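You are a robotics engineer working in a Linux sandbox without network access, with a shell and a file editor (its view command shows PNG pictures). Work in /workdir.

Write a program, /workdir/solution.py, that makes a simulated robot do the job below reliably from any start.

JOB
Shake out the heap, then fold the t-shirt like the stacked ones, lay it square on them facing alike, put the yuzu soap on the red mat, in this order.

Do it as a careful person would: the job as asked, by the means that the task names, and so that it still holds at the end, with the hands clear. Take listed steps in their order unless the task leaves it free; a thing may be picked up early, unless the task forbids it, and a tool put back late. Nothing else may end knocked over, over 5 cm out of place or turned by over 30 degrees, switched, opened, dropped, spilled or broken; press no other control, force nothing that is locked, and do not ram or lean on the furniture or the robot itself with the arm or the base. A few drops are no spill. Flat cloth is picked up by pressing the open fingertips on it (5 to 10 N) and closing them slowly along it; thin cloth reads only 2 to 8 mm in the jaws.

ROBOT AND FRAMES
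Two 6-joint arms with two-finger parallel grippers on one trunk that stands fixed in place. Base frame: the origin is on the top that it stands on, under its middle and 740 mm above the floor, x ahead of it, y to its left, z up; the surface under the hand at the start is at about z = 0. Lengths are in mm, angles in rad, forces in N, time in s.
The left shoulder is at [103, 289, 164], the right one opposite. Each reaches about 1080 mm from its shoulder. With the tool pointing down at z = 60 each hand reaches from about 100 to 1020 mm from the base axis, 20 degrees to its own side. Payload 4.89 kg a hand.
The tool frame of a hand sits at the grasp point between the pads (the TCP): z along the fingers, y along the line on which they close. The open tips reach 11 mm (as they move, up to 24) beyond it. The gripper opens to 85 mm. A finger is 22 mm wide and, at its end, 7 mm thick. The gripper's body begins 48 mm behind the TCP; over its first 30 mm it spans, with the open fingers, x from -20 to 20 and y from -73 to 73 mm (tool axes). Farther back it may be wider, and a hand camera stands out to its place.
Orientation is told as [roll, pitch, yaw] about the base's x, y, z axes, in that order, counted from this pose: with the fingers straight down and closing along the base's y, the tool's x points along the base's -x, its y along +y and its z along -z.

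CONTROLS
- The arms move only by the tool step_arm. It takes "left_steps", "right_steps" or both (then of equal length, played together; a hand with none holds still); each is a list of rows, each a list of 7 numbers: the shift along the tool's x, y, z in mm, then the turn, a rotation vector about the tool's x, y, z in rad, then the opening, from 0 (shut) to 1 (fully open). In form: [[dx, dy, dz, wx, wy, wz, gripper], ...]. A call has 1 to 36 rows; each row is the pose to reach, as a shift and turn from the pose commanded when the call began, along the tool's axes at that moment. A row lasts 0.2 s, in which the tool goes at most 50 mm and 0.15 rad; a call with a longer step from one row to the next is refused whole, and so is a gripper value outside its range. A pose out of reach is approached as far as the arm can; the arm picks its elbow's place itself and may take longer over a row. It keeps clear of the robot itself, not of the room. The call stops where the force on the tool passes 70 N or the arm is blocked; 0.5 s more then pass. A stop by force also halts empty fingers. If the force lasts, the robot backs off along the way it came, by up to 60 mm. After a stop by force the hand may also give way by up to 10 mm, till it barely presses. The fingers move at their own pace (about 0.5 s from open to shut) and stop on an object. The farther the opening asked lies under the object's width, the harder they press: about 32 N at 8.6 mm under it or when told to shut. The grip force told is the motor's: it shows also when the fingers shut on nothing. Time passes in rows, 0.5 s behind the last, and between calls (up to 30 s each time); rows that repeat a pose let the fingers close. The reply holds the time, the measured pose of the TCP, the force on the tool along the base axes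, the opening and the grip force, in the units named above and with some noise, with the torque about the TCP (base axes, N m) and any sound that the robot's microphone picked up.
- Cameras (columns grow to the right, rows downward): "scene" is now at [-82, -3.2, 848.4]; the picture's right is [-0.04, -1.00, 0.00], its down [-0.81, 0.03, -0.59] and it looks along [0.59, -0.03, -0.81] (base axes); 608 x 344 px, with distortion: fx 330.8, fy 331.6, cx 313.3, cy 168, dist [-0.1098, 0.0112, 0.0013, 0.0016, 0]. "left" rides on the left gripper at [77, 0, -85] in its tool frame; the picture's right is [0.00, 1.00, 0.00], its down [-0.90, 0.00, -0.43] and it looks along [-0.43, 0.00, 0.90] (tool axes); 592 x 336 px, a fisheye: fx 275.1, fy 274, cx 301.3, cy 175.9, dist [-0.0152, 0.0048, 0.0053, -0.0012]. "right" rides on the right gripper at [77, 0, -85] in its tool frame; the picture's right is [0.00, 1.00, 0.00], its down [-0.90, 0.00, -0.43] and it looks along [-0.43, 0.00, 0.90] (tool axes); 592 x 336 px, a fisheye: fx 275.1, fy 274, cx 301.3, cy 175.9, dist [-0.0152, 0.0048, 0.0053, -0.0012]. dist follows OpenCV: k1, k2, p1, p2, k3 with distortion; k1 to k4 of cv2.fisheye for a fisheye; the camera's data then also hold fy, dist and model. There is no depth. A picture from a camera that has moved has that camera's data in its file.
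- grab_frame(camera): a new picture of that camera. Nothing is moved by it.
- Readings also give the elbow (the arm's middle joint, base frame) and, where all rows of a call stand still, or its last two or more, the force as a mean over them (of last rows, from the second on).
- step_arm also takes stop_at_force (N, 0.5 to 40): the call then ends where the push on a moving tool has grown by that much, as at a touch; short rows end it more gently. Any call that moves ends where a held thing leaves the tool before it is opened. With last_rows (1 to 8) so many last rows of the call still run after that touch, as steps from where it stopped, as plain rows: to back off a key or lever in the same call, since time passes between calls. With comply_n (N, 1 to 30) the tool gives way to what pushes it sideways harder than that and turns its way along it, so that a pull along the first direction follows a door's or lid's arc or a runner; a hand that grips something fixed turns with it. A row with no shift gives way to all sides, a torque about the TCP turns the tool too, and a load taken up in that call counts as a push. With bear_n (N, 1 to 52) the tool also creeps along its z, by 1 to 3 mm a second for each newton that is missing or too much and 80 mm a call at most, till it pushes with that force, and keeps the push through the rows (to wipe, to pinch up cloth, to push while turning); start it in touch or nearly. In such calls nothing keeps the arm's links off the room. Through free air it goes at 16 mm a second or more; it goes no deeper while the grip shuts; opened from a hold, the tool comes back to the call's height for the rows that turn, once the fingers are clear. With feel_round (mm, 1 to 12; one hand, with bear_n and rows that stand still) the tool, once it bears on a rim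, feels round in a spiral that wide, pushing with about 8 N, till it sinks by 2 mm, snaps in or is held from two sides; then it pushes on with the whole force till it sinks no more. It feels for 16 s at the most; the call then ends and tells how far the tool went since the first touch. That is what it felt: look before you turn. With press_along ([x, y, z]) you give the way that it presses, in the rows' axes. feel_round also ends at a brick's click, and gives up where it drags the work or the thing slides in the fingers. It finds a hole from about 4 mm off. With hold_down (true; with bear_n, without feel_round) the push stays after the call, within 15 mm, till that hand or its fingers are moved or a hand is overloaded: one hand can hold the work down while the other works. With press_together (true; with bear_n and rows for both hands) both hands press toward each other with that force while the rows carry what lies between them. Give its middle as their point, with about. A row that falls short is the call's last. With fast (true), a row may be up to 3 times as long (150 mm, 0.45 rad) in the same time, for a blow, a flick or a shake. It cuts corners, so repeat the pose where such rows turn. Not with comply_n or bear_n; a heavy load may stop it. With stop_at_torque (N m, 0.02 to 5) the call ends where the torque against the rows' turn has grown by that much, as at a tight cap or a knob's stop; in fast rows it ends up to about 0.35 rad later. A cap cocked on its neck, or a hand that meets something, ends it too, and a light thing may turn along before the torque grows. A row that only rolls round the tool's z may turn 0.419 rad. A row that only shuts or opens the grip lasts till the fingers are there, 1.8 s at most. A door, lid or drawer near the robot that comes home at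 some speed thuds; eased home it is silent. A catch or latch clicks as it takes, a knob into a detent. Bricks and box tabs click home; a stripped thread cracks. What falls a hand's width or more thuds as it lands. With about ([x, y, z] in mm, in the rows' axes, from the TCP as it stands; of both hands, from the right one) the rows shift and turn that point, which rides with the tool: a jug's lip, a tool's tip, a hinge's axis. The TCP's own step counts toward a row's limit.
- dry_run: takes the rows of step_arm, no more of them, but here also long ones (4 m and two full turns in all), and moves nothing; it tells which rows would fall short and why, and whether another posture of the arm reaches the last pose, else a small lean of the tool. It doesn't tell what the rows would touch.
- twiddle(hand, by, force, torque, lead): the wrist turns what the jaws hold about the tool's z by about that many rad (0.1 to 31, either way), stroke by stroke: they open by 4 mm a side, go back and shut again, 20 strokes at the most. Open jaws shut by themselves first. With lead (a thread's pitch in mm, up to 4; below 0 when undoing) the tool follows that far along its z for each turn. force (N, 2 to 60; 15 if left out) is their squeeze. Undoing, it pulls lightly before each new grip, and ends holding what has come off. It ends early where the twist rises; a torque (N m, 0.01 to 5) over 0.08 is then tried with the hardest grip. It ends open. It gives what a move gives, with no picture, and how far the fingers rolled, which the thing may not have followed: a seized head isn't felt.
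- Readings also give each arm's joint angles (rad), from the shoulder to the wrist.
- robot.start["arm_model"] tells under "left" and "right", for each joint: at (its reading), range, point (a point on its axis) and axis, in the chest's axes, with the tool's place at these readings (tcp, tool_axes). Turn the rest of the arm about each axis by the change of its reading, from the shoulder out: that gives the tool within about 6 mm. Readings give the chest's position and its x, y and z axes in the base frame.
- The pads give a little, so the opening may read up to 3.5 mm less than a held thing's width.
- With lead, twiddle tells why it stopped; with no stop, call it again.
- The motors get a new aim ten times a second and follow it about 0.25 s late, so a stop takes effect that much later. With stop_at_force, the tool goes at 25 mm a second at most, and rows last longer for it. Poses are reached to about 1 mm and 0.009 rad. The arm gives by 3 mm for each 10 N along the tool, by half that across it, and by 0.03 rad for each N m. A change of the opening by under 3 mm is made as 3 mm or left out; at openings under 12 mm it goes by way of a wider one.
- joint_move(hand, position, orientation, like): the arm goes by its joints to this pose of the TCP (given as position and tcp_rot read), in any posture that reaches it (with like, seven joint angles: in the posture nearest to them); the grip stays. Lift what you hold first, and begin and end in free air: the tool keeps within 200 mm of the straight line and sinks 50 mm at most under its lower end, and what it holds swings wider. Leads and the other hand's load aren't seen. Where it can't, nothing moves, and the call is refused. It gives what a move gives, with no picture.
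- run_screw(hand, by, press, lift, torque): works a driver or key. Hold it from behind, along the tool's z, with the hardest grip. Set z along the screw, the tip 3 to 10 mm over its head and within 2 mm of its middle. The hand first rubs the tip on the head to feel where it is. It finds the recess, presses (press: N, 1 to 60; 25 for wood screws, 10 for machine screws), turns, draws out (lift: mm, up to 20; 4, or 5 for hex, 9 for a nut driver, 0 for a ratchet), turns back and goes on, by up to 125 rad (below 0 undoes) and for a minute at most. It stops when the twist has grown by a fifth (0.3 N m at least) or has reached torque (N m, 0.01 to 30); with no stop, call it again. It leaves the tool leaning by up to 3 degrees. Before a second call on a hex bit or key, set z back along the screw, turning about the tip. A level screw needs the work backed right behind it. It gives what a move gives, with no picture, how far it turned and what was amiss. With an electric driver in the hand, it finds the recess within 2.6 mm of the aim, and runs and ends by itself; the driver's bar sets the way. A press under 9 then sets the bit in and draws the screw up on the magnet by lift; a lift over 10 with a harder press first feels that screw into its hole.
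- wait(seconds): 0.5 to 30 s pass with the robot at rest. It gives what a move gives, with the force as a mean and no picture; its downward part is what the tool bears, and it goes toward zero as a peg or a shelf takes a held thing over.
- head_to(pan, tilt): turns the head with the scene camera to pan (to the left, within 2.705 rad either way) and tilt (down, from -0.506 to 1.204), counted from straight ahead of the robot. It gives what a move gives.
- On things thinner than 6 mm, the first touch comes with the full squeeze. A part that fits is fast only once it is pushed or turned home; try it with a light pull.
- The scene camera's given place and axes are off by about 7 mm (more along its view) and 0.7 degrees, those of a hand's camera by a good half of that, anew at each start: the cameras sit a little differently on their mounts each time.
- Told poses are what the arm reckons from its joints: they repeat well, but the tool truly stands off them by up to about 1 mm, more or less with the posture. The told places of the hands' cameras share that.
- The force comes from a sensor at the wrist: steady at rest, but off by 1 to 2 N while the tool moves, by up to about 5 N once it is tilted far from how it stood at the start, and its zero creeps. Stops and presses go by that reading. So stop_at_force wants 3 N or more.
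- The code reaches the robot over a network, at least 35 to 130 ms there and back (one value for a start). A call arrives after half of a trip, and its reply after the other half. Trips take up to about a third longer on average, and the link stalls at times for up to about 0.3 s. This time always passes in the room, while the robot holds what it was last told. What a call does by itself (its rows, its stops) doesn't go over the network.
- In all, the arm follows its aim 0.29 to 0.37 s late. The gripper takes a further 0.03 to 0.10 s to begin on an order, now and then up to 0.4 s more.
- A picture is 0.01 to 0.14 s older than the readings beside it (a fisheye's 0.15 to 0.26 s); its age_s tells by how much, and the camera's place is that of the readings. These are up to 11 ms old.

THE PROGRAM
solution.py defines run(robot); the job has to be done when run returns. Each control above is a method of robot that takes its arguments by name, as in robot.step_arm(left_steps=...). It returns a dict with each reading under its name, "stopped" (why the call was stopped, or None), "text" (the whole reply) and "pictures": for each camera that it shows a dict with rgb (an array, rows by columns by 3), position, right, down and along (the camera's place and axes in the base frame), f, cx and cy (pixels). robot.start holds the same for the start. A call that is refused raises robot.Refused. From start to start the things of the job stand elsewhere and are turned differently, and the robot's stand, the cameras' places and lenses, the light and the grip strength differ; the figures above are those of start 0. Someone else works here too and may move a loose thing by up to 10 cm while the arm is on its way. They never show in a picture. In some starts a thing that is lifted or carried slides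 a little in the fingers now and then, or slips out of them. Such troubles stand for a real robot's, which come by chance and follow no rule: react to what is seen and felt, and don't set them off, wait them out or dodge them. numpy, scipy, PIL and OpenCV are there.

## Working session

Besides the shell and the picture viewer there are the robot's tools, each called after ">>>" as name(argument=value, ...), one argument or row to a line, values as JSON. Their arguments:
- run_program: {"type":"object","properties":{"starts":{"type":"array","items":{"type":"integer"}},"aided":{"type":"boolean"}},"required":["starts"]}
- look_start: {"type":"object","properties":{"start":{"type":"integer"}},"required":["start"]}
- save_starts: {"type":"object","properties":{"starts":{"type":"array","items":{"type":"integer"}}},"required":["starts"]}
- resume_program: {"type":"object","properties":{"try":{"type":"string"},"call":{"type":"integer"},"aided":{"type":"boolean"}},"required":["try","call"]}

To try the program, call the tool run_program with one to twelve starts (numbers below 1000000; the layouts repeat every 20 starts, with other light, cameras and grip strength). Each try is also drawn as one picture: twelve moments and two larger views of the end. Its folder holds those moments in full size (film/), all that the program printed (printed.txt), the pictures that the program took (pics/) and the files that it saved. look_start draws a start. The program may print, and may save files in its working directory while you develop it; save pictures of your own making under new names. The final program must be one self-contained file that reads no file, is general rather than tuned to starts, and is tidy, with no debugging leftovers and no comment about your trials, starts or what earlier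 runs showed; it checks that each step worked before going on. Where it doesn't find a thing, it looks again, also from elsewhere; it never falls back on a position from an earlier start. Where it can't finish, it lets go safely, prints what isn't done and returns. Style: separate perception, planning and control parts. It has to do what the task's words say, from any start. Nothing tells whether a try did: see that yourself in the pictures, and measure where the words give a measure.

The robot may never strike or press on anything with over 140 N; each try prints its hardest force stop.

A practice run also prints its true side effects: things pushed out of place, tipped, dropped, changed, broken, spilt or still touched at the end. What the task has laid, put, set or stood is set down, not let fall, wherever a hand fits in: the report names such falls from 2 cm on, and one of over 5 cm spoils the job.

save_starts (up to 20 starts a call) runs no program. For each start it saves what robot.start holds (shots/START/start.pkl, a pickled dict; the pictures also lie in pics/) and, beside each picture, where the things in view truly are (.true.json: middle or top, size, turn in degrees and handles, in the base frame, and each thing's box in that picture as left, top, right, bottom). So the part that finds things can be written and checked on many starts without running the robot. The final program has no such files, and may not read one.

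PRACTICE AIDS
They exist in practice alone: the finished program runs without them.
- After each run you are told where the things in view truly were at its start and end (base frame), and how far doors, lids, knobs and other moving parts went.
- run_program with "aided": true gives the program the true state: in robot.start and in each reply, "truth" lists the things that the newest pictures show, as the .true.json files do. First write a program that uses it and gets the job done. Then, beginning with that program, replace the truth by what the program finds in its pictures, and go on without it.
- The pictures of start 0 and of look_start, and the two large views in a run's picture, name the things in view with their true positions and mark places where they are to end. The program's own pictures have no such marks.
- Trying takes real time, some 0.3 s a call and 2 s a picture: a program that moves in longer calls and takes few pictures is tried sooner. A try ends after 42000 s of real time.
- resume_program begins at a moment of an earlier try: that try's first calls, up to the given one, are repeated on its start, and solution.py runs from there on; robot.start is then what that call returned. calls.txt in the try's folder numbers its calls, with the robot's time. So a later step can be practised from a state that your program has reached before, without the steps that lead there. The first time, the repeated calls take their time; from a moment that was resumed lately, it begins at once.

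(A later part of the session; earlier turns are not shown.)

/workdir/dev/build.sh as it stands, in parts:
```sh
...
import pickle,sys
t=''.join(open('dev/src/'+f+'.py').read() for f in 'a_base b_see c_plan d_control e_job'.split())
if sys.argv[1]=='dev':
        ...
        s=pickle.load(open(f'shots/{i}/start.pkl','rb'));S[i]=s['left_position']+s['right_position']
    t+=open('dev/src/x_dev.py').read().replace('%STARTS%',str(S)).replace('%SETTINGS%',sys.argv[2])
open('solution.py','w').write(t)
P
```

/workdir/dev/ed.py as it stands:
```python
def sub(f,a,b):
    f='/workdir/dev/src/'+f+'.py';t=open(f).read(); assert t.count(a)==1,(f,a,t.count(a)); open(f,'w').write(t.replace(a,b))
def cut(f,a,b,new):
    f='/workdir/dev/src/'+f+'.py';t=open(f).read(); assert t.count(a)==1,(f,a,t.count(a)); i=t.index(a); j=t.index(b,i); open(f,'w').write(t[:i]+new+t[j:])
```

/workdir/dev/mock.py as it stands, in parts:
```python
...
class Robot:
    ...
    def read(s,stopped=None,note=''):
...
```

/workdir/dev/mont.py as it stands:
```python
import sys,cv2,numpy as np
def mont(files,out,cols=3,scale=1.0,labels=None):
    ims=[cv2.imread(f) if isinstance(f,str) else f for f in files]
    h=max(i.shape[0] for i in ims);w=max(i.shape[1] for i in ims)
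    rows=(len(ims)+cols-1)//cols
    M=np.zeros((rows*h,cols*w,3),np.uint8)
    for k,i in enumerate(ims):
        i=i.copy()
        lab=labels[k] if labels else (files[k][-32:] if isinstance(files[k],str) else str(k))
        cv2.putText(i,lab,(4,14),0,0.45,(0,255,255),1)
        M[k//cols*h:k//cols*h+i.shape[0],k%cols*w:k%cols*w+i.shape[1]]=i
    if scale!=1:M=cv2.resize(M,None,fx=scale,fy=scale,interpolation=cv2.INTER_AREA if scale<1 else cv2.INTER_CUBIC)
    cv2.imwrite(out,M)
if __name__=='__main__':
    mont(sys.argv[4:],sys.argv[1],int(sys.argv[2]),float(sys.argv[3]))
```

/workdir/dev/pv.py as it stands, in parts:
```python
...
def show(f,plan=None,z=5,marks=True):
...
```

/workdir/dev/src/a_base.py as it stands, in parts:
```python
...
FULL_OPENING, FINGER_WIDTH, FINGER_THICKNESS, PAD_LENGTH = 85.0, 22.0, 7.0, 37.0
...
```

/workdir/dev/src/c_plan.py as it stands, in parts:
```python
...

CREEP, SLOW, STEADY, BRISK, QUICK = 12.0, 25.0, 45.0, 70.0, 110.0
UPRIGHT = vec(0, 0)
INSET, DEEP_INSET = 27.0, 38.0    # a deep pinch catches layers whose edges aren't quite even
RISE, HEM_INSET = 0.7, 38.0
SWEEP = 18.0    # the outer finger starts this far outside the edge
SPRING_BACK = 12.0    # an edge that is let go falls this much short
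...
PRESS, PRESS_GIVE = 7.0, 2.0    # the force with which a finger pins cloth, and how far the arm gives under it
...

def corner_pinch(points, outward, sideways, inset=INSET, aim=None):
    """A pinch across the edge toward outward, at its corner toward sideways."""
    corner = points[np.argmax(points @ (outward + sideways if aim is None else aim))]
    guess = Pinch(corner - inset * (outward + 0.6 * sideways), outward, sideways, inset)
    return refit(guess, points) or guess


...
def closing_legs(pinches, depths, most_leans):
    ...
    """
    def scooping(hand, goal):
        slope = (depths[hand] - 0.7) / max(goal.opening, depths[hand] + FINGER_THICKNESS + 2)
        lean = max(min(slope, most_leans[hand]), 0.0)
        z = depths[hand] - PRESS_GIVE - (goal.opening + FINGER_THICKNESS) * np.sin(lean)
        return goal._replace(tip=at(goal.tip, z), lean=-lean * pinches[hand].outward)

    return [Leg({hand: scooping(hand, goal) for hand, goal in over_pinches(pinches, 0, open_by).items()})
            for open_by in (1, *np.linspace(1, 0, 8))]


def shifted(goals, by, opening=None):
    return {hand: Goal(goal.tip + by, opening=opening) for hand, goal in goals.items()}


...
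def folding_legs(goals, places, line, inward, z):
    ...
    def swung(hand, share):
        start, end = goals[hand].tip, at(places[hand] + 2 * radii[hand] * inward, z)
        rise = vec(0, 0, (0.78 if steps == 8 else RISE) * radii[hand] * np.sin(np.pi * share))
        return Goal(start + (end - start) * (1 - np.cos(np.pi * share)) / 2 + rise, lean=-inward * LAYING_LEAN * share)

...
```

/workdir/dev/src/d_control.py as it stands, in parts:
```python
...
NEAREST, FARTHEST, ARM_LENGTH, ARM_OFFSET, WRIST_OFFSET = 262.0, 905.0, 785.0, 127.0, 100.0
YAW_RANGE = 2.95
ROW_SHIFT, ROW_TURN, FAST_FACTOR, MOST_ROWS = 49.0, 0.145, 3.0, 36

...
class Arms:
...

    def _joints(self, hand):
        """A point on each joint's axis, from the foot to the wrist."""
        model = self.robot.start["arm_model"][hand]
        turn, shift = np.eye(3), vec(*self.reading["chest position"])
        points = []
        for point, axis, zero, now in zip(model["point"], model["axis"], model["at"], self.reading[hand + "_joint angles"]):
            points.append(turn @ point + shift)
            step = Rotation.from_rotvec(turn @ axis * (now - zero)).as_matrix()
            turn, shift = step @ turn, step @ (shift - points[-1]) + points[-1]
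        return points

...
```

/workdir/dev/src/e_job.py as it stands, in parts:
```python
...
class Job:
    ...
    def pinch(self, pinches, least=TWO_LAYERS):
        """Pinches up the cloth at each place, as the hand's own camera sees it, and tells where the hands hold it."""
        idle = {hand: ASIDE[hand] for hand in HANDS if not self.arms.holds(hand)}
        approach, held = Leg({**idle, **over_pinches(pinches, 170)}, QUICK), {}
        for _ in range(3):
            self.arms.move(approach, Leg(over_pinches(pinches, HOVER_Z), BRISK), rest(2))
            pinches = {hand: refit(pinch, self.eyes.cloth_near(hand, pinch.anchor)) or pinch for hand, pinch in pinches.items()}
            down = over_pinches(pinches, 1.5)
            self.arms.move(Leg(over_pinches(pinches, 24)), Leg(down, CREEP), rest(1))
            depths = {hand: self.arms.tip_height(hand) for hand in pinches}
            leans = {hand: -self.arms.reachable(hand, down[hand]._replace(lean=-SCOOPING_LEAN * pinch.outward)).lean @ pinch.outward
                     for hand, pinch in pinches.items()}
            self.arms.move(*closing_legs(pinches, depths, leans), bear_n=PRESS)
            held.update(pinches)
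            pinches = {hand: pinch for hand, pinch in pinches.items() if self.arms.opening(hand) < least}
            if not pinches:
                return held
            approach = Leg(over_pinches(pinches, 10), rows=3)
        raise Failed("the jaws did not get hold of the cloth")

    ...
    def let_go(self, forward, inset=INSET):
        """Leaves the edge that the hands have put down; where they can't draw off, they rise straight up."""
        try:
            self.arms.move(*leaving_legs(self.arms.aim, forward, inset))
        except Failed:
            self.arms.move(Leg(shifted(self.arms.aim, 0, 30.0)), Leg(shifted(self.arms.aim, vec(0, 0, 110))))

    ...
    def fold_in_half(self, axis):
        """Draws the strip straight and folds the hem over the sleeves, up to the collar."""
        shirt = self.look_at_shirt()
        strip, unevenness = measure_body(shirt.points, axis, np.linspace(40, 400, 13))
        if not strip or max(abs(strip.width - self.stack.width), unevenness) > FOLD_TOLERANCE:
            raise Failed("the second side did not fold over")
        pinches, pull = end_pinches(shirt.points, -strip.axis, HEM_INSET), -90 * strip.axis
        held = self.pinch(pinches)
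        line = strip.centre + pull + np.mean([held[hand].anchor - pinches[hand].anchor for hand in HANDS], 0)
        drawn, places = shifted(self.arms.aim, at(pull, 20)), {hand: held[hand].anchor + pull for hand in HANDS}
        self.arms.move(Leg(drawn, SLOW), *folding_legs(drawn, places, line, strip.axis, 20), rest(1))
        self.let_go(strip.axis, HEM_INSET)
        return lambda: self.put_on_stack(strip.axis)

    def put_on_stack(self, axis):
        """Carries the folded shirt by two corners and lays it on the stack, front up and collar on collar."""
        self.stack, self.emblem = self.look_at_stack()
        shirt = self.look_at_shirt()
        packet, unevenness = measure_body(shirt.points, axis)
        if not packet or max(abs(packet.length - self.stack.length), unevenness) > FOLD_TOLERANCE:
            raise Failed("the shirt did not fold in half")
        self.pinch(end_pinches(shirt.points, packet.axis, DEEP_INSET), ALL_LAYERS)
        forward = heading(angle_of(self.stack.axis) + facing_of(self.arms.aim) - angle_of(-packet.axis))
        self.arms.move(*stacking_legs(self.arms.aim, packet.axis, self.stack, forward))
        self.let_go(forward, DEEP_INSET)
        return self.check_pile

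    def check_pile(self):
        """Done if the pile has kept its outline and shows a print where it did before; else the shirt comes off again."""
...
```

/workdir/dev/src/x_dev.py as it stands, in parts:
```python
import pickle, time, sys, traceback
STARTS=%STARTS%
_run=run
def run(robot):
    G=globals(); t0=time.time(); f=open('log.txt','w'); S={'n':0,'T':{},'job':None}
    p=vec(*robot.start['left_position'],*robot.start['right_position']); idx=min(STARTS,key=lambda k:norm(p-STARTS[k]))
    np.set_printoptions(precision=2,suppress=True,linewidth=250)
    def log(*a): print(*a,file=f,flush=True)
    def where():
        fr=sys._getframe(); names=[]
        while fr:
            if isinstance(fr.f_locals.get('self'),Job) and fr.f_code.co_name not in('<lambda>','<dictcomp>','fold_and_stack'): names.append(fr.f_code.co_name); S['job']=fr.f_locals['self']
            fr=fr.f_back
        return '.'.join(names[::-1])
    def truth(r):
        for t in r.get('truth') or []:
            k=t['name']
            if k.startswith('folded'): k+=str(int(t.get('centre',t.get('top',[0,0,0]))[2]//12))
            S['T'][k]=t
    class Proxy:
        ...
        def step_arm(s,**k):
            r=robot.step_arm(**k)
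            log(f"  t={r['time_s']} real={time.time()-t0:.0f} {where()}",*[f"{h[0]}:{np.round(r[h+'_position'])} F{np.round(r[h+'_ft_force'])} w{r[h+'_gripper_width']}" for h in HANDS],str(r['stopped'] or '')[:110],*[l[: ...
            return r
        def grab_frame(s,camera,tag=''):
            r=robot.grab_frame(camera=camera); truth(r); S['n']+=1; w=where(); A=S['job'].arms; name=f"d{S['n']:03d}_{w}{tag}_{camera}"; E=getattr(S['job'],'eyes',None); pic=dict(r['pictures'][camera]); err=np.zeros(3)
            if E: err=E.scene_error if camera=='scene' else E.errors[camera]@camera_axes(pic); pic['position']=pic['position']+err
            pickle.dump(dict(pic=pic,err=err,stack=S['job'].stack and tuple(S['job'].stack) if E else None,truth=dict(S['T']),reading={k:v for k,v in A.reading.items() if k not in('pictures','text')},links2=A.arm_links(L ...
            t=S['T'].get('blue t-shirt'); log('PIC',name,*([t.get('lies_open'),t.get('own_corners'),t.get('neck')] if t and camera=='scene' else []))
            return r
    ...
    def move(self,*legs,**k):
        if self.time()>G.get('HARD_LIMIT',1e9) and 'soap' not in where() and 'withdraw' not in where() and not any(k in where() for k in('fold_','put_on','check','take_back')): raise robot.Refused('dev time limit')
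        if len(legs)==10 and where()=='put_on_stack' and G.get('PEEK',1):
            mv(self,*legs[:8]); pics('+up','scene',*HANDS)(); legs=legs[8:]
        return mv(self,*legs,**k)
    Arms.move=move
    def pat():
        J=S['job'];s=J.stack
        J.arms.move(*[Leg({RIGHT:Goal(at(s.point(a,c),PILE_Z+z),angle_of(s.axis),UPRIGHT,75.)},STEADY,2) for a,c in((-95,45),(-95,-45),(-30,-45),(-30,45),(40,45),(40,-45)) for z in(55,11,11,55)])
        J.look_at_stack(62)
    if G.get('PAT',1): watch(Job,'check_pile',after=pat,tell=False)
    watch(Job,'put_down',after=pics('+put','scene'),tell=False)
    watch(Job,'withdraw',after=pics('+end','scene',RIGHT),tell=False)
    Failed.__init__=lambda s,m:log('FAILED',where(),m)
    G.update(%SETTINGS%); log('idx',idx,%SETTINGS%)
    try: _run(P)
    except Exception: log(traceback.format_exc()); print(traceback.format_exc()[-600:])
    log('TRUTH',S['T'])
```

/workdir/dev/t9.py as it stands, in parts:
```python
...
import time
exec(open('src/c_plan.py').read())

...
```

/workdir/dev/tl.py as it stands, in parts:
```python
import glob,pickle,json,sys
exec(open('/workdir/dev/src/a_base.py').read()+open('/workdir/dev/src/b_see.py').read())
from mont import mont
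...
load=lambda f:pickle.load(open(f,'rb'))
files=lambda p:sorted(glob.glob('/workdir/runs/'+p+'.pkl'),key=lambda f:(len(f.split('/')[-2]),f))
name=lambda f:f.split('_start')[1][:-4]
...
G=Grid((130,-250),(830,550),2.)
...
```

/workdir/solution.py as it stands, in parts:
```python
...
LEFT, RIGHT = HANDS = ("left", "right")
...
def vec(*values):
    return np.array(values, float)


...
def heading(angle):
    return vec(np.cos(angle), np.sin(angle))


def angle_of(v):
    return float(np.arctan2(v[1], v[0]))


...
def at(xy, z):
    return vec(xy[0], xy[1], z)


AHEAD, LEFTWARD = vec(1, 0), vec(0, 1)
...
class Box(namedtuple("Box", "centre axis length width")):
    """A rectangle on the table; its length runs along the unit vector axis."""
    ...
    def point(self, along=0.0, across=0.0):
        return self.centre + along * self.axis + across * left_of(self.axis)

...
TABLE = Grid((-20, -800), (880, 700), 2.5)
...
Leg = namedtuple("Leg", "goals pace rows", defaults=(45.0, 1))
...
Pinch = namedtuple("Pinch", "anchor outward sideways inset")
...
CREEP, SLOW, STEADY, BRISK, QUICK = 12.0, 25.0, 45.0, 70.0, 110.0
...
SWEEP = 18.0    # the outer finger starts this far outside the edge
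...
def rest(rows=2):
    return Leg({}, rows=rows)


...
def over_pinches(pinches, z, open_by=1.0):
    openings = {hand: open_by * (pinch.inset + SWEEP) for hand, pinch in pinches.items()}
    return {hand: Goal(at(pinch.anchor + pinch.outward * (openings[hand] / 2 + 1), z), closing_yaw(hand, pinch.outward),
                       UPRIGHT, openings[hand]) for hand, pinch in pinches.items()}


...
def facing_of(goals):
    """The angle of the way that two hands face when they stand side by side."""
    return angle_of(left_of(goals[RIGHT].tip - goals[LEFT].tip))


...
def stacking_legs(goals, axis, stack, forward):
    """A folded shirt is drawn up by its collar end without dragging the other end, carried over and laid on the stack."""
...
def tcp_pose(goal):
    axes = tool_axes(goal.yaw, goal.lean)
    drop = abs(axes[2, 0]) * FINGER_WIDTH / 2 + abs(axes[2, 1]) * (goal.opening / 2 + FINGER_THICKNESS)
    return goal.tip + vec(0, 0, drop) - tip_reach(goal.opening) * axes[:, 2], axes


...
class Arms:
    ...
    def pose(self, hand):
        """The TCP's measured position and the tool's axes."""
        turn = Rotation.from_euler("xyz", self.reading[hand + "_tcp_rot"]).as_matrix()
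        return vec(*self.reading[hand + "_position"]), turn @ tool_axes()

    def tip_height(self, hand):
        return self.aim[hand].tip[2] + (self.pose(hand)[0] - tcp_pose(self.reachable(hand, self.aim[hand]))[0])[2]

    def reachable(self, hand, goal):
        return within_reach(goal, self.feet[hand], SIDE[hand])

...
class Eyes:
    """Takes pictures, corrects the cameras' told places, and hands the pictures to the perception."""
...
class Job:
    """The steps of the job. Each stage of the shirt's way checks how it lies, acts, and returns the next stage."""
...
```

```bash
cd /workdir/dev; python3 - <<'P'
from tl import *
import collections
for f in files('013_start2[0137]/*+held_left'):
    r=load(f)['reading']; print(name(f)[:40],[(r[h+'_gripper_width'],r[h+'_grip_force']) for h in HANDS])
P
cat > rs.sh <<'E'
# rs.sh RUNDIR experiment.py : builds a solution that runs experiment(job, robot, log) from a resumed moment
cd /workdir
python3 - "$@" <<'P'
import pickle,sys,glob,numpy as np
t=''.join(open('dev/src/'+f+'.py').read() for f in 'a_base b_see c_plan d_control e_job'.split())
run=sys.argv[1];n=int(run.split('start')[1]);s=pickle.load(open(f'shots/{n}/start.pkl','rb'))
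fs=sorted(glob.glob(f'runs/{run}/d*.pkl'));L=lambda f:pickle.load(open(f,'rb'))
d=L([f for f in fs if 'put_on_stack' in f and 'scene' in f][0]);E={}
for h in('left','right'):
    q=L([f for f in fs if 'put_on_stack' in f and f.endswith(h+'.pkl')][0]);p=q['pic'];E[h]=(np.array([p['right'],p['down'],p['along']])@q['err']).tolist()
t+=open('dev/'+sys.argv[2]).read()+f'''
def run(robot):
    robot.start.setdefault('arm_model',{s['arm_model']!r})
    def init(self,arms):
        self.arms=arms;self.free=(TABLE.points[...,0]>110)&(TABLE.points[...,1]>-200)&(TABLE.points[...,0]<800);self.scene_error=np.array({d['err'].tolist()});self.errors={{h:np.array(v) for h,v in {E!r}.items()}}
    Eyes.__init__=init
    job=Job(robot);job.stack=Box(*[np.array(v) if isinstance(v,list) else v for v in {[np.asarray(v).tolist() for v in d['stack']]!r}]);job.emblem=job.stack.point(-55)
    Job.experiment=experiment;job.experiment(robot)
'''
x=open('dev/src/x_dev.py').read().replace('%STARTS%','{0:0}').replace('%SETTINGS%','dict()').replace("G.get('PAT',1)","G.get('PAT',0)").replace("    def where():","    G['log']=log\n    def where():")
open('solution.py','w').write(t+x)
P
E
cat > x1.py <<'E'
def closing2(pinches,depths,V):
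    n=V['n'];shares=[1,*np.linspace(1,0,n+1)]
    legs=[]
    for i,s in enumerate(shares):
        g={}
        for h,goal in over_pinches(pinches,0,s).items():
            v=V[h];o=(pinches[h].inset+SWEEP)*shares[min(i+v['lead'],len(shares)-1)]
            lean=min((depths[h]+v['gap'])/(o+7),v['cap'])
            g[h]=goal._replace(tip=at(goal.tip,-V['press']*0.3),lean=-lean*pinches[h].outward)
        legs.append(Leg(g))
    return legs
def tell(A,tag):
    r=A.reading;log(tag,*[f"{h[0]}: th{A.aim[h].tip[2] + (A.pose(h)[0] - tcp_pose(A.reachable(h, A.aim[h]))[0])[2]:.1f} rot{r[h+'_tcp_rot'][0]} F{r[h+'_ft_force']} T{r[h+'_wrist_torque']} w{r[h+'_gripper_width']} g{r[h+'_grip_force']}" for h in HANDS])
def experiment(self,robot):
    A=self.arms;out=vec(-1,0.01);P={LEFT:Pinch(vec(334,145),out,LEFTWARD,38.),RIGHT:Pinch(vec(335,0),out,-LEFTWARD,38.)}
    pics=lambda tag,*c:[robot.grab_frame(q,tag) for q in c]
    A.move(Leg(over_pinches(P,24)),Leg(over_pinches(P,6),CREEP),rest(2));tell(A,'z6')
    for z in(4,1.5):
        A.move(Leg(over_pinches(P,z)),rest(2));tell(A,f'z{z}')
    depths={h:A.tip_height(h) for h in P}
    V=dict(n=8,press=8,left=dict(lead=0,gap=1.,cap=0.3),right=dict(lead=0,gap=2.5,cap=0.3))
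    legs=closing2(P,depths,V)
    for k,part in enumerate((legs[:2],legs[2:5],legs[5:7],legs[7:8],legs[8:])):
        A.move(*part,rest(1));tell(A,f'part{k}');pics(f'+p{k}',*HANDS)
    A.move(rest(1));tell(A,'rest')
    axis=out;forward = heading(angle_of(self.stack.axis) + facing_of(A.aim) - angle_of(-axis))
    legs=stacking_legs(A.aim,axis,self.stack,forward)
    A.move(*legs[:2]);tell(A,'lift');pics('+lift','scene',*HANDS)
E
sh rs.sh 013_start27 x1.py; python3 -c "
import sys;sys.path.insert(0,'/workdir');import solution"; tail -c 300 ../solution.py
```

```text
20/d030_spread_further.spread_by_hem+hel [(2.6, 35.0), (2.9, 35.5)]
20/d040_spread_by_hem+held_left [(6.4, 4.7), (2.6, 36.2)]
20/d050_fold_sides.fold_side+held_left [(2.9, 36.1), (2.6, 33.0)]
20/d058_fold_sides.fold_side+held_left [(2.9, 34.8), (2.6, 35.3)]
20/d066_fold_in_half+held_left [(3.2, 32.5), (7.0, 4.7)]
20/d075_put_on_stack+held_left [(6.1, 27.4), (8.0, 5.1)]
21/d021_spread_further.spread_by_hem+hel [(3.2, 33.1), (2.7, 31.2)]
21/d031_fold_sides.fold_side+held_left [(2.4, 32.5), (2.7, 32.8)]
21/d039_fold_sides.fold_side+held_left [(2.7, 30.4), (2.7, 33.0)]
21/d047_fold_in_half+held_left [(4.1, 26.4), (4.1, 33.5)]
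21/d057_put_on_stack+held_left [(7.3, 5.2), (6.5, 2.8)]
23/d023_spread_further.spread_by_hem+hel [(2.5, 37.6), (7.2, 4.1)]
23/d033_fold_sides.fold_side+held_left [(4.8, 5.6), (2.5, 37.5)]
23/d041_fold_sides.fold_side+held_left [(2.5, 38.1), (2.9, 37.2)]
23/d049_fold_in_half+held_left [(2.5, 37.7), (3.2, 7.8)]
23/d059_put_on_stack+held_left [(6.8, 4.4), (7.6, 5.8)]
27/d025_spread_further.spread_by_hem+hel [(2.8, 29.7), (7.2, 3.3)]
27/d035_fold_sides.fold_side+held_left [(2.8, 29.8), (2.4, 29.8)]
27/d043_fold_sides.fold_side+held_left [(2.4, 29.7), (2.8, 27.4)]
27/d051_fold_in_half+held_left [(4.0, 29.9), (8.0, 4.5)]
27/d060_put_on_stack+held_left [(6.8, 2.8), (7.2, 2.9)]
)
    watch(Job,'withdraw',after=pics('+end','scene',RIGHT),tell=False)
    Failed.__init__=lambda s,m:log('FAILED',where(),m)
    G.update(dict()); log('idx',idx,dict())
    try: _run(P)
    except Exception: log(traceback.format_exc()); print(traceback.format_exc()[-600:])
    log('TRUTH',S['T'])
```

>>> resume_program(
  try="013_start27",
  call=129,
  aided=true,
)

```text
start 27: the program ran to its end; ended at 214 s after 23 calls; force stops 0; side effects: nightwear tee is still touched; picture: runs/014_start27/film.png
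truly, at the start (base frame, mm): blue t-shirt middle [450.0, 121.0, 35.0], its own corners (two of the hem, then the upper outer ends) [[512.0, 140.0, 1.0], [457.0, 98.0, 1.0], [346.0, 143.0, 2.0], [430.0, 163.0, 1.0]], the middle of its top edge [437.0, 144.0, 77.0], 17% lying open; yuzu soap middle [569.0, 341.0, 12.0], turned -132.0 degrees; red mat top [441.0, -550.0, 6.0], turned -81.0 degrees; folded blue t-shirt middle [406.0, -374.0, 36.0], turned -80.0 degrees; folded blue t-shirt middle [420.0, -373.0, 15.0], turned -82.0 degrees
truly, at the end (base frame, mm): blue t-shirt middle [448.0, 69.0, 29.0], its own corners (two of the hem, then the upper outer ends) [[376.0, 120.0, 86.0], [392.0, 34.0, 103.0], [404.0, 117.0, 31.0], [431.0, 24.0, 16.0]], the middle of its top edge [380.0, 42.0, 57.0], 19% lying open; yuzu soap middle [160.0, -168.0, 12.0], turned -117.0 degrees; red mat top [441.0, -550.0, 6.0], turned -81.0 degrees; folded blue t-shirt middle [406.0, -374.0, 36.0], turned -80.0 degrees; folded blue t-shirt middle [420.0, -373.0, 15.0], turned -82.0 degrees; black guest tray middle [422.0, -429.0, 10.0], turned -81.0 degrees
```

```bash
cd /workdir/dev; grep -v "^  t=\|^PIC\|TRUTH" ../runs/014_start27/log.txt | cut -c1-260; python3 - <<'P'
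from tl import *
from pv import show
ims=[];labs=[]
for h in HANDS:
  for f in files(f'014_start27/*{h}'):
    ims.append(show(f)[90:330,170:430]);labs.append(name(f)[-12:])
mont(ims,'a.png',6,1.2,labs)
P
```

```text
idx 0 {}
z6 l: th7.3 rot0.007 F[-0.6, 0.4, 4.8] T[0.04, -0.2, 0.03] w56.8 g1.0 r: th7.4 rot-0.009 F[-0.1, -0.8, 5.0] T[-0.03, -0.18, -0.03] w56.8 g1.0
z4 l: th6.8 rot0.01 F[-0.2, 1.2, 7.1] T[0.04, -0.27, 0.04] w57.2 g1.3 r: th6.6 rot-0.012 F[0.5, -1.6, 7.2] T[-0.02, -0.26, -0.04] w57.2 g2.0
z1.5 l: th5.5 rot0.017 F[0.9, 1.4, 11.0] T[0.13, -0.48, 0.05] w58.0 g2.9 r: th5.5 rot-0.017 F[1.9, -2.1, 10.1] T[0.0, -0.33, -0.05] w58.0 g3.7
= tip_height 5.48
= tip_height 5.48
part0 l: th0.3 rot0.108 F[-0.1, 0.5, 7.7] T[0.1, -0.21, -0.01] w56.8 g1.8 r: th-0.3 rot-0.126 F[0.5, -1.6, 6.8] T[0.02, 0.08, 0.0] w56.8 g0.8
part1 l: th-0.1 rot0.161 F[-2.1, -0.3, 7.1] T[0.09, -0.27, 0.0] w34.0 g1.2 r: th-0.1 rot-0.194 F[-1.7, -1.5, 6.0] T[-0.05, 0.0, -0.02] w33.2 g0.9
part2 l: th0.6 rot0.232 F[-1.8, -1.3, 8.4] T[-0.05, -0.14, -0.01] w21.2 g0.6 r: th-0.2 rot-0.286 F[-1.7, -1.0, 8.3] T[0.12, 0.09, 0.01] w19.6 g1.2
part3 l: th0.8 rot0.302 F[-0.4, -0.4, 3.5] T[0.04, -0.09, -0.01] w12.0 g0.9 r: th0.1 rot-0.3 F[-1.4, -0.1, 8.1] T[0.09, 0.02, -0.01] w14.8 g2.7
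part4 l: th2.5 rot0.305 F[-2.0, -1.8, 12.5] T[-0.02, -0.23, -0.02] w4.8 g29.6 r: th2.9 rot-0.307 F[-4.0, -0.7, 14.9] T[0.09, -0.07, 0.01] w5.6 g18.6
rest l: th2.5 rot0.307 F[-2.3, -1.9, 13.4] T[-0.04, -0.25, -0.01] w4.8 g29.3 r: th2.9 rot-0.307 F[-3.9, -0.6, 15.2] T[0.06, -0.04, 0.0] w5.6 g18.7
lift l: th88.1 rot0.302 F[-0.6, 0.0, -0.2] T[-0.02, -0.14, -0.02] w4.0 g30.1 r: th88.1 rot-0.302 F[0.3, -0.9, -0.3] T[0.14, 0.04, 0.01] w4.8 g29.8
```

View /workdir/dev/a.png

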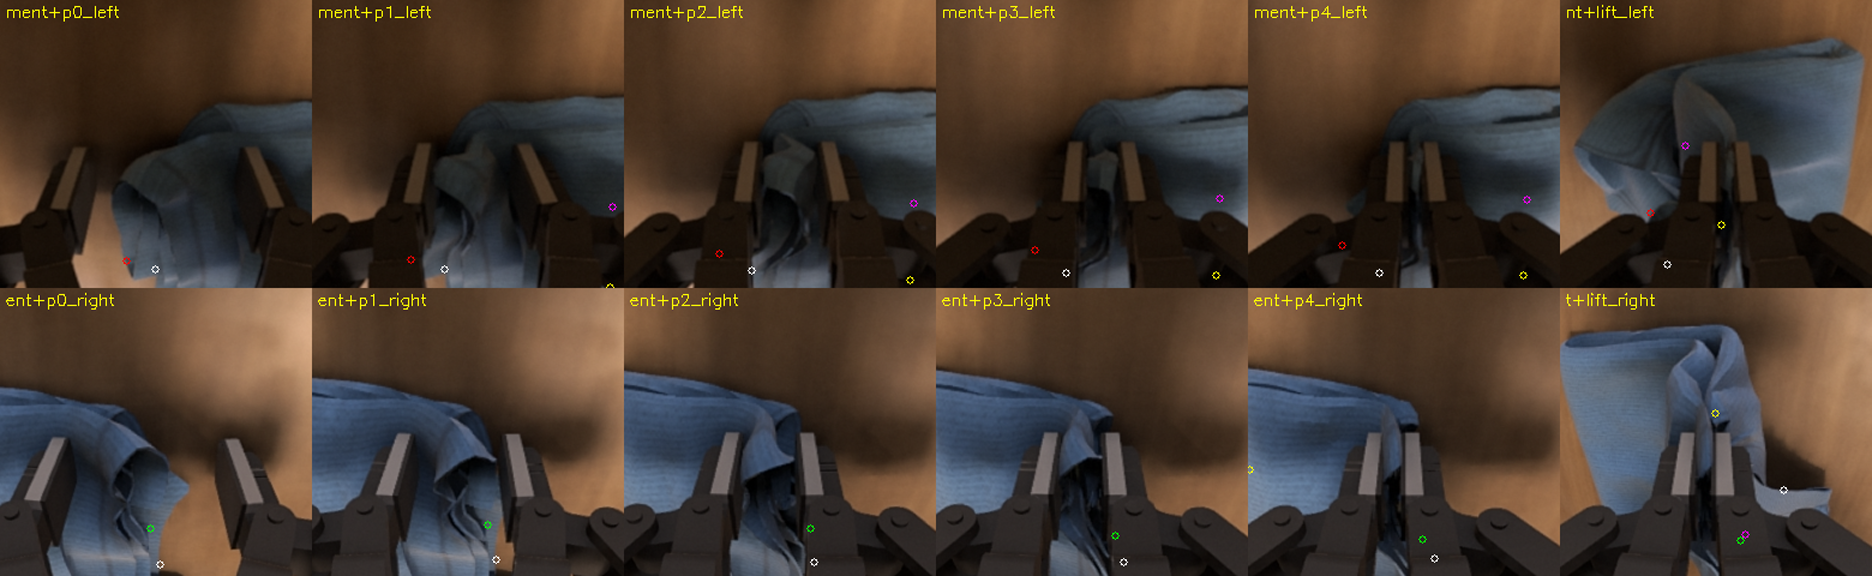

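```bash
cd /workdir/dev; python3 - <<'P'
t=open('x1.py').read();open('x0.py','w').write(t[:t.index('def experiment')]+'''
def experiment(self,robot):
    A=self.arms;out=vec(-1,0.01);P={LEFT:Pinch(vec(334,145),out,LEFTWARD,38.),RIGHT:Pinch(vec(335,0),out,-LEFTWARD,38.)}
    P={h:p._replace(anchor=p.anchor-(V[h]['inset']-38)*out+V[h].get('side',0)*p.sideways,inset=V[h]['inset']+V[h].get('sweep',0)) for h,p in P.items()}
    pics=lambda tag,*c:[robot.grab_frame(q,tag) for q in c]
    log(V)
    A.move(Leg(over_pinches(P,24)),Leg(over_pinches(P,1.5),CREEP),rest(1));tell(A,'down')
    depths={h:A.tip_height(h) for h in P}
    legs=closing2(P,depths,V)
    k=V.get('split')
    if k: A.move(*legs[:k]);tell(A,'half');pics('+half',*HANDS);legs=legs[k:]
    A.move(*legs,**V.get('opt',{}));tell(A,'shut');pics('+shut',*HANDS)
    A.move(rest(1));tell(A,'rest')
    axis=out;forward = heading(angle_of(self.stack.axis) + facing_of(A.aim) - angle_of(-axis))
    legs=stacking_legs(A.aim,axis,self.stack,forward)
    A.move(*legs[:2]);tell(A,'lift');pics('+lift','scene',*HANDS)
''')
open('xv.py','w').write('''from tl import *
from pv import show
ims=[];labs=[]
for r in sys.argv[1:]:
  for l in open(glob.glob(f'/workdir/runs/{r}_start*/log.txt')[0]):
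    if not l.startswith(('  t=','PIC','TRUTH','= tip','idx')) or 'scene' in l: print(l.rstrip()[:230])
  fs=sum((files(f'{r}_start*/*{h}') for h in HANDS+('scene',)),[])
  for f in fs: ims.append(show(f)[60:330,160:440]);labs.append(r+name(f)[-12:])
mont(ims,'a.png',min(len(fs),7),1,labs)
''')
P
cat > xb.sh <<'E'
(cat /workdir/dev/x0.py; echo "V=$1") > /workdir/dev/x1.py; sh /workdir/dev/rs.sh 013_start27 x1.py
E
sh xb.sh "dict(n=10,split=9,press=8,left=dict(inset=55,lead=1,gap=2,cap=0.3),right=dict(inset=55,lead=1,gap=2,cap=0.3))"
```

```text
(no output)
```

>>> resume_program(
  try="013_start27",
  call=129,
  aided=true,
)

```text
start 27: the program ran to its end; ended at 207 s after 12 calls; force stops 0; side effects: nightwear tee is still touched; picture: runs/015_start27/film.png
truly, at the start (base frame, mm): blue t-shirt middle [450.0, 121.0, 35.0], its own corners (two of the hem, then the upper outer ends) [[512.0, 140.0, 1.0], [457.0, 98.0, 1.0], [346.0, 143.0, 2.0], [430.0, 163.0, 1.0]], the middle of its top edge [437.0, 144.0, 77.0], 17% lying open; yuzu soap middle [569.0, 341.0, 12.0], turned -132.0 degrees; red mat top [441.0, -550.0, 6.0], turned -81.0 degrees; folded blue t-shirt middle [406.0, -374.0, 36.0], turned -80.0 degrees; folded blue t-shirt middle [420.0, -373.0, 15.0], turned -82.0 degrees
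truly, at the end (base frame, mm): blue t-shirt middle [463.0, 73.0, 38.0], its own corners (two of the hem, then the upper outer ends) [[388.0, 104.0, 109.0], [405.0, 35.0, 109.0], [435.0, 121.0, 49.0], [446.0, 28.0, 26.0]], the middle of its top edge [414.0, 70.0, 85.0], 16% lying open; yuzu soap middle [160.0, -168.0, 12.0], turned -117.0 degrees; red mat top [441.0, -550.0, 6.0], turned -81.0 degrees; folded blue t-shirt middle [406.0, -374.0, 36.0], turned -80.0 degrees; folded blue t-shirt middle [420.0, -373.0, 15.0], turned -82.0 degrees; black guest tray middle [422.0, -429.0, 10.0], turned -81.0 degrees
```

```bash
cd /workdir/dev; python3 xv.py 015
```

```text
{'n': 10, 'split': 9, 'press': 8, 'left': {'inset': 55, 'lead': 1, 'gap': 2, 'cap': 0.3}, 'right': {'inset': 55, 'lead': 1, 'gap': 2, 'cap': 0.3}}
down l: th5.9 rot0.019 F[2.1, 0.7, 11.0] T[0.07, -0.48, 0.05] w75.6 g4.7 r: th5.6 rot-0.019 F[2.1, -0.8, 10.1] T[-0.02, -0.45, -0.05] w75.2 g4.5
half l: th-0.3 rot0.297 F[-2.4, -0.4, 5.2] T[0.02, -0.15, -0.02] w21.2 g2.5 r: th-0.4 rot-0.3 F[-2.1, -0.5, 5.6] T[0.09, 0.04, 0.01] w21.2 g1.9
shut l: th3.9 rot0.306 F[-6.0, -0.2, 18.6] T[0.0, -0.27, -0.01] w6.8 g25.7 r: th3.8 rot-0.305 F[-3.4, -1.7, 14.6] T[0.16, -0.02, 0.01] w7.6 g25.0
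rest l: th3.9 rot0.306 F[-5.9, -0.4, 18.5] T[0.03, -0.24, -0.02] w6.8 g25.9 r: th3.8 rot-0.305 F[-3.3, -1.7, 14.6] T[0.15, -0.02, 0.0] w7.6 g25.3
lift l: th88.8 rot0.295 F[-0.8, -0.5, -0.5] T[-0.01, -0.16, -0.04] w6.0 g22.9 r: th87.9 rot-0.295 F[0.3, -0.5, -0.6] T[0.1, 0.05, 0.0] w6.8 g23.4
PIC d005_experiment+lift_scene 0.16 [[388.0, 104.0, 109.0], [405.0, 35.0, 109.0], [435.0, 121.0, 49.0], [446.0, 28.0, 26.0]] [415.0, 70.0, 85.0]
```

View /workdir/dev/a.png

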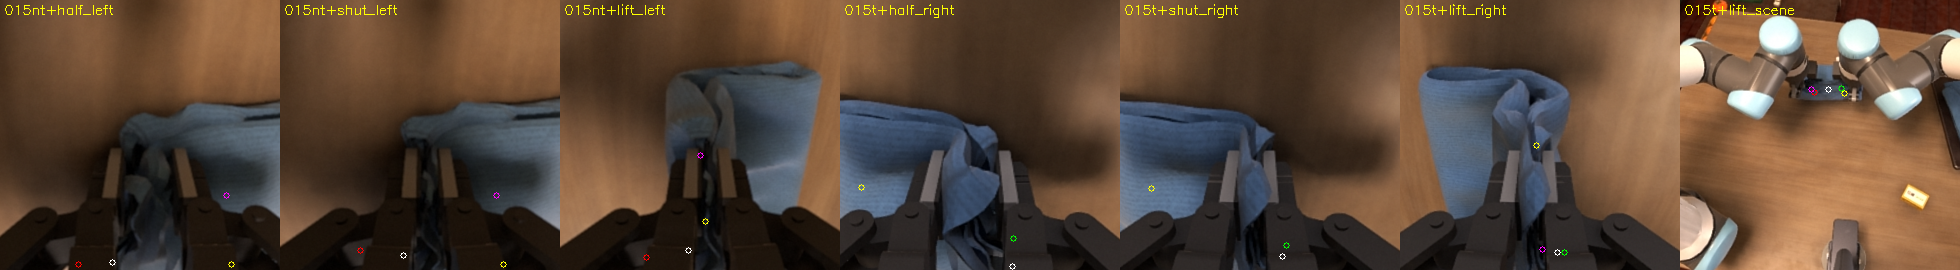

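```bash
cd /workdir/dev; cp -r src old/src013; python3 - <<'P'
from ed import *
sub('c_plan','''INSET, DEEP_INSET = 27.0, 38.0    # a deep pinch catches layers whose edges aren't quite even
RISE, HEM_INSET = 0.7, 38.0
''','''INSET, STRIP_INSET, PACKET_INSET = 27.0, 38.0, 52.0    # the more layers, the deeper a pinch has to be to catch all
''')
cut('c_plan','    def scooping(hand, goal):','def shifted','''    def scooping(hand, goal):
        slope = (1.6 * depths[hand] - 1.9) / max(goal.opening, depths[hand] + FINGER_THICKNESS + 2)
        lean = max(min(slope, most_leans[hand]), 0.0)
        z = max(depths[hand] - (goal.opening + FINGER_THICKNESS) * np.sin(lean), 0.0) - PRESS_GIVE
        return goal._replace(tip=at(goal.tip, z), lean=-lean * pinches[hand].outward)

    steps = round((max(pinch.inset for pinch in pinches.values()) + SWEEP) / CLOSING_PACE)
    return [Leg({hand: scooping(hand, goal) for hand, goal in over_pinches(pinches, 0, open_by).items()})
            for open_by in (1, *np.linspace(1, 0, steps + 1))]


''')
sub('c_plan','CREEP, SLOW, STEADY, BRISK, QUICK = 12.0,','CLOSING_PACE, CREEP, SLOW, STEADY, BRISK, QUICK = 6.5, 12.0,')
sub('c_plan','(0.78 if steps == 8 else RISE)','0.78')
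t=open('src/c_plan.py').read().replace('DEEP_INSET','PACKET_INSET');open('src/c_plan.py','w').write(t)
t=open('src/e_job.py').read().replace('DEEP_INSET','PACKET_INSET').replace('HEM_INSET','STRIP_INSET');open('src/e_job.py','w').write(t)
sub('d_control','''    def _joints(self, hand):''','''    def finish_grip(self, hands):
        """Waits till jaws that were told to shut press firmly; only then does their opening tell what they hold."""
        for _ in range(3):
            if min(self.reading[hand + "_grip_force"] for hand in hands) < FIRM_GRIP:
                self.move(rest(1))

    def _joints(self, hand):''')
sub('d_control','YAW_RANGE = 2.95\n','YAW_RANGE, FIRM_GRIP = 2.95, 15.0\n')
sub('e_job','''bear_n=PRESS)
''','''bear_n=PRESS)
            self.arms.finish_grip(pinches)
''')
sub('x_dev',"w{r[h+'_gripper_width']}\"","w{r[h+'_gripper_width']} g{r[h+'_grip_force']:.0f}\"")
t=open('x0.py').read();open('x2.py','w').write(t[t.index('def tell'):t.index('def experiment')]+'''
def experiment(self,robot):
    A=self.arms;out=vec(-1,0.01);P={LEFT:Pinch(vec(334,145),out,LEFTWARD,38.),RIGHT:Pinch(vec(335,0),out,-LEFTWARD,38.)}
    P={h:p._replace(anchor=p.anchor-(PACKET_INSET-38)*out,inset=PACKET_INSET) for h,p in P.items()}
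    pics=lambda tag,*c:[robot.grab_frame(q,tag) for q in c]
    self.pinch(P);tell(A,'shut')
    axis=out;forward = heading(angle_of(self.stack.axis) + facing_of(A.aim) - angle_of(-axis))
    legs=stacking_legs(A.aim,axis,self.stack,forward)
    A.move(*legs[:2]);tell(A,'lift');pics('+lift',*HANDS)
    A.move(*legs[2:]);self.let_go(forward,PACKET_INSET);self.check_pile()
''')
P
grep -n "0.6 \*" src/c_plan.py
```

```text
63:    guess = Pinch(corner - inset * (outward + 0.6 * sideways), outward, sideways, inset)
92:    for way, gap in 2 * ((pinch.sideways, 0.6 * pinch.inset), (pinch.outward, pinch.inset)):
139:            Leg({hand: Goal(at((holds + top[hand].tip[:2]) / 2, 400), 0.0, vec(0, -0.6 * side)), other: ASIDE[other]}, BRISK),
174:            Leg(span.goals(end - 0.6 * drag * forward, floor + 22, forward, LAYING_LEAN), 40.0),
```

```bash
cd /workdir/dev; python3 - <<'P'
from ed import *
sub('c_plan','guess = Pinch(corner - inset * (outward + 0.6 * sideways), outward, sideways, inset)','guess = Pinch(corner - inset * outward - side_margin(inset) * sideways, outward, sideways, inset)')
sub('c_plan','(pinch.sideways, 0.6 * pinch.inset)','(pinch.sideways, side_margin(pinch.inset))')
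sub('c_plan','def corner_pinch(','''def side_margin(inset):
    return min(0.6 * inset, FINGER_WIDTH)


def corner_pinch(''')
P
sh rs.sh 013_start27 x2.py
```

```text
(no output)
```

>>> resume_program(
  try="013_start27",
  call=129,
  aided=true,
)

```text
start 27: the program ran to its end; ended at 220 s after 12 calls; force stops 0; side effects: none; picture: runs/016_start27/film.png
truly, at the start (base frame, mm): blue t-shirt middle [450.0, 121.0, 35.0], its own corners (two of the hem, then the upper outer ends) [[512.0, 140.0, 1.0], [457.0, 98.0, 1.0], [346.0, 143.0, 2.0], [430.0, 163.0, 1.0]], the middle of its top edge [437.0, 144.0, 77.0], 17% lying open; yuzu soap middle [569.0, 341.0, 12.0], turned -132.0 degrees; red mat top [441.0, -550.0, 6.0], turned -81.0 degrees; folded blue t-shirt middle [406.0, -374.0, 36.0], turned -80.0 degrees; folded blue t-shirt middle [420.0, -373.0, 15.0], turned -82.0 degrees
truly, at the end (base frame, mm): blue t-shirt middle [400.0, -379.0, 60.0], its own corners (two of the hem, then the upper outer ends) [[524.0, -338.0, 61.0], [521.0, -383.0, 66.0], [413.0, -325.0, 56.0], [402.0, -425.0, 64.0]], the middle of its top edge [504.0, -356.0, 59.0], 26% lying open; yuzu soap middle [160.0, -168.0, 12.0], turned -117.0 degrees; red mat top [441.0, -550.0, 6.0], turned -81.0 degrees; folded blue t-shirt middle [406.0, -374.0, 36.0], turned -80.0 degrees; folded blue t-shirt middle [420.0, -373.0, 15.0], turned -82.0 degrees; black guest tray middle [422.0, -429.0, 10.0], turned -81.0 degrees
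```

```bash
cd /workdir/dev; python3 xv.py 016; grep "^  t=" ../runs/016_start27/log.txt | cut -c1-200; python3 pile2.py 016 b.png
```

```text
= refit [348.   144.86] -> [2. 0.]
= refit [349.    -0.14] -> [ 0.48 -2.5 ]
shut l: th6.4 rot0.3 F[-2.8, -1.6, 6.3] T[0.05, -0.2, -0.02] w6.8 g25.6 r: th5.4 rot-0.297 F[-1.6, -0.1, 6.4] T[0.11, -0.01, -0.02] w7.2 g25.9
lift l: th88.4 rot0.295 F[-0.8, -0.9, -0.3] T[0.04, -0.15, -0.02] w6.4 g24.8 r: th86.9 rot-0.3 F[0.5, -0.2, -0.8] T[0.09, 0.05, 0.0] w6.4 g24.5
= find_mat ([ 442.82 -553.07] [0.99 0.15] 123.35 93.16)
= find_stack (([ 414.5 -376.9] [0.98 0.2 ] 247.40 203.27) [ 366.18 -389.81])
  t=199.9 real=2 experiment.pinch l:[312. 146. 105.] F[-0. -0.  0.] w70.4 g0 r:[313.  -0. 105.] F[ 0.  0. -0.] w70.4 g0 
  t=201.9 real=17 experiment.pinch l:[316. 145.  22.] F[ 2. -1. 12.] w72.4 g5 r:[315.  -2.  21.] F[ 3. -2. 10.] w72.4 g4 
  t=205.2 real=72 experiment.pinch l:[341. 144.  31.] F[-3. -2.  6.] w6.8 g26 r:[341.  -2.  30.] F[-2. -0.  6.] w7.2 g26 
  t=206.8 real=98 experiment l:[411. 144. 113.] F[-1. -1. -0.] w6.4 g25 r:[411.  -3. 112.] F[ 0. -0. -1.] w6.4 g24 
  t=214.1 real=212 experiment l:[ 476. -292.   80.] F[-2. -0.  4.] w6.0 g24 r:[ 503. -433.   81.] F[-3. -0.  3.] w6.8 g26 
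  t=216.4 real=241 experiment.let_go l:[ 525. -283.  188.] F[-1. -1.  0.] w30.4 g0 r:[ 553. -422.  189.] F[ 0.  0. -0.] w30.0 g0 
  t=219.6 real=246 experiment.check_pile.look_at_stack l:[401. 339. 422.] F[-0. -1.  0.] w30.4 g0 r:[ 408. -378.  399.] F[ 0.  0. -1.] w85.2 g0 
27/d005_ stack [ 0.9 -4.3] 239 217 pile along [-115. -107.  119.  130.] across [-108. -101.   90.   97.] ('box', 247, 203, 1, 'fill', np.float64(0.92), 'print', [-42.0, -9.0])
          corners seen [127.  74.] [-107.   89.] [-102. -106.] [126. -92.] true [131.  76.] [-106.   91.] [-100. -103.] [128. -92.] z 60.0 88.0 own [122.  15.] [112. -29.] [15. 47.] [-13. -50.] [100.   1.]
```

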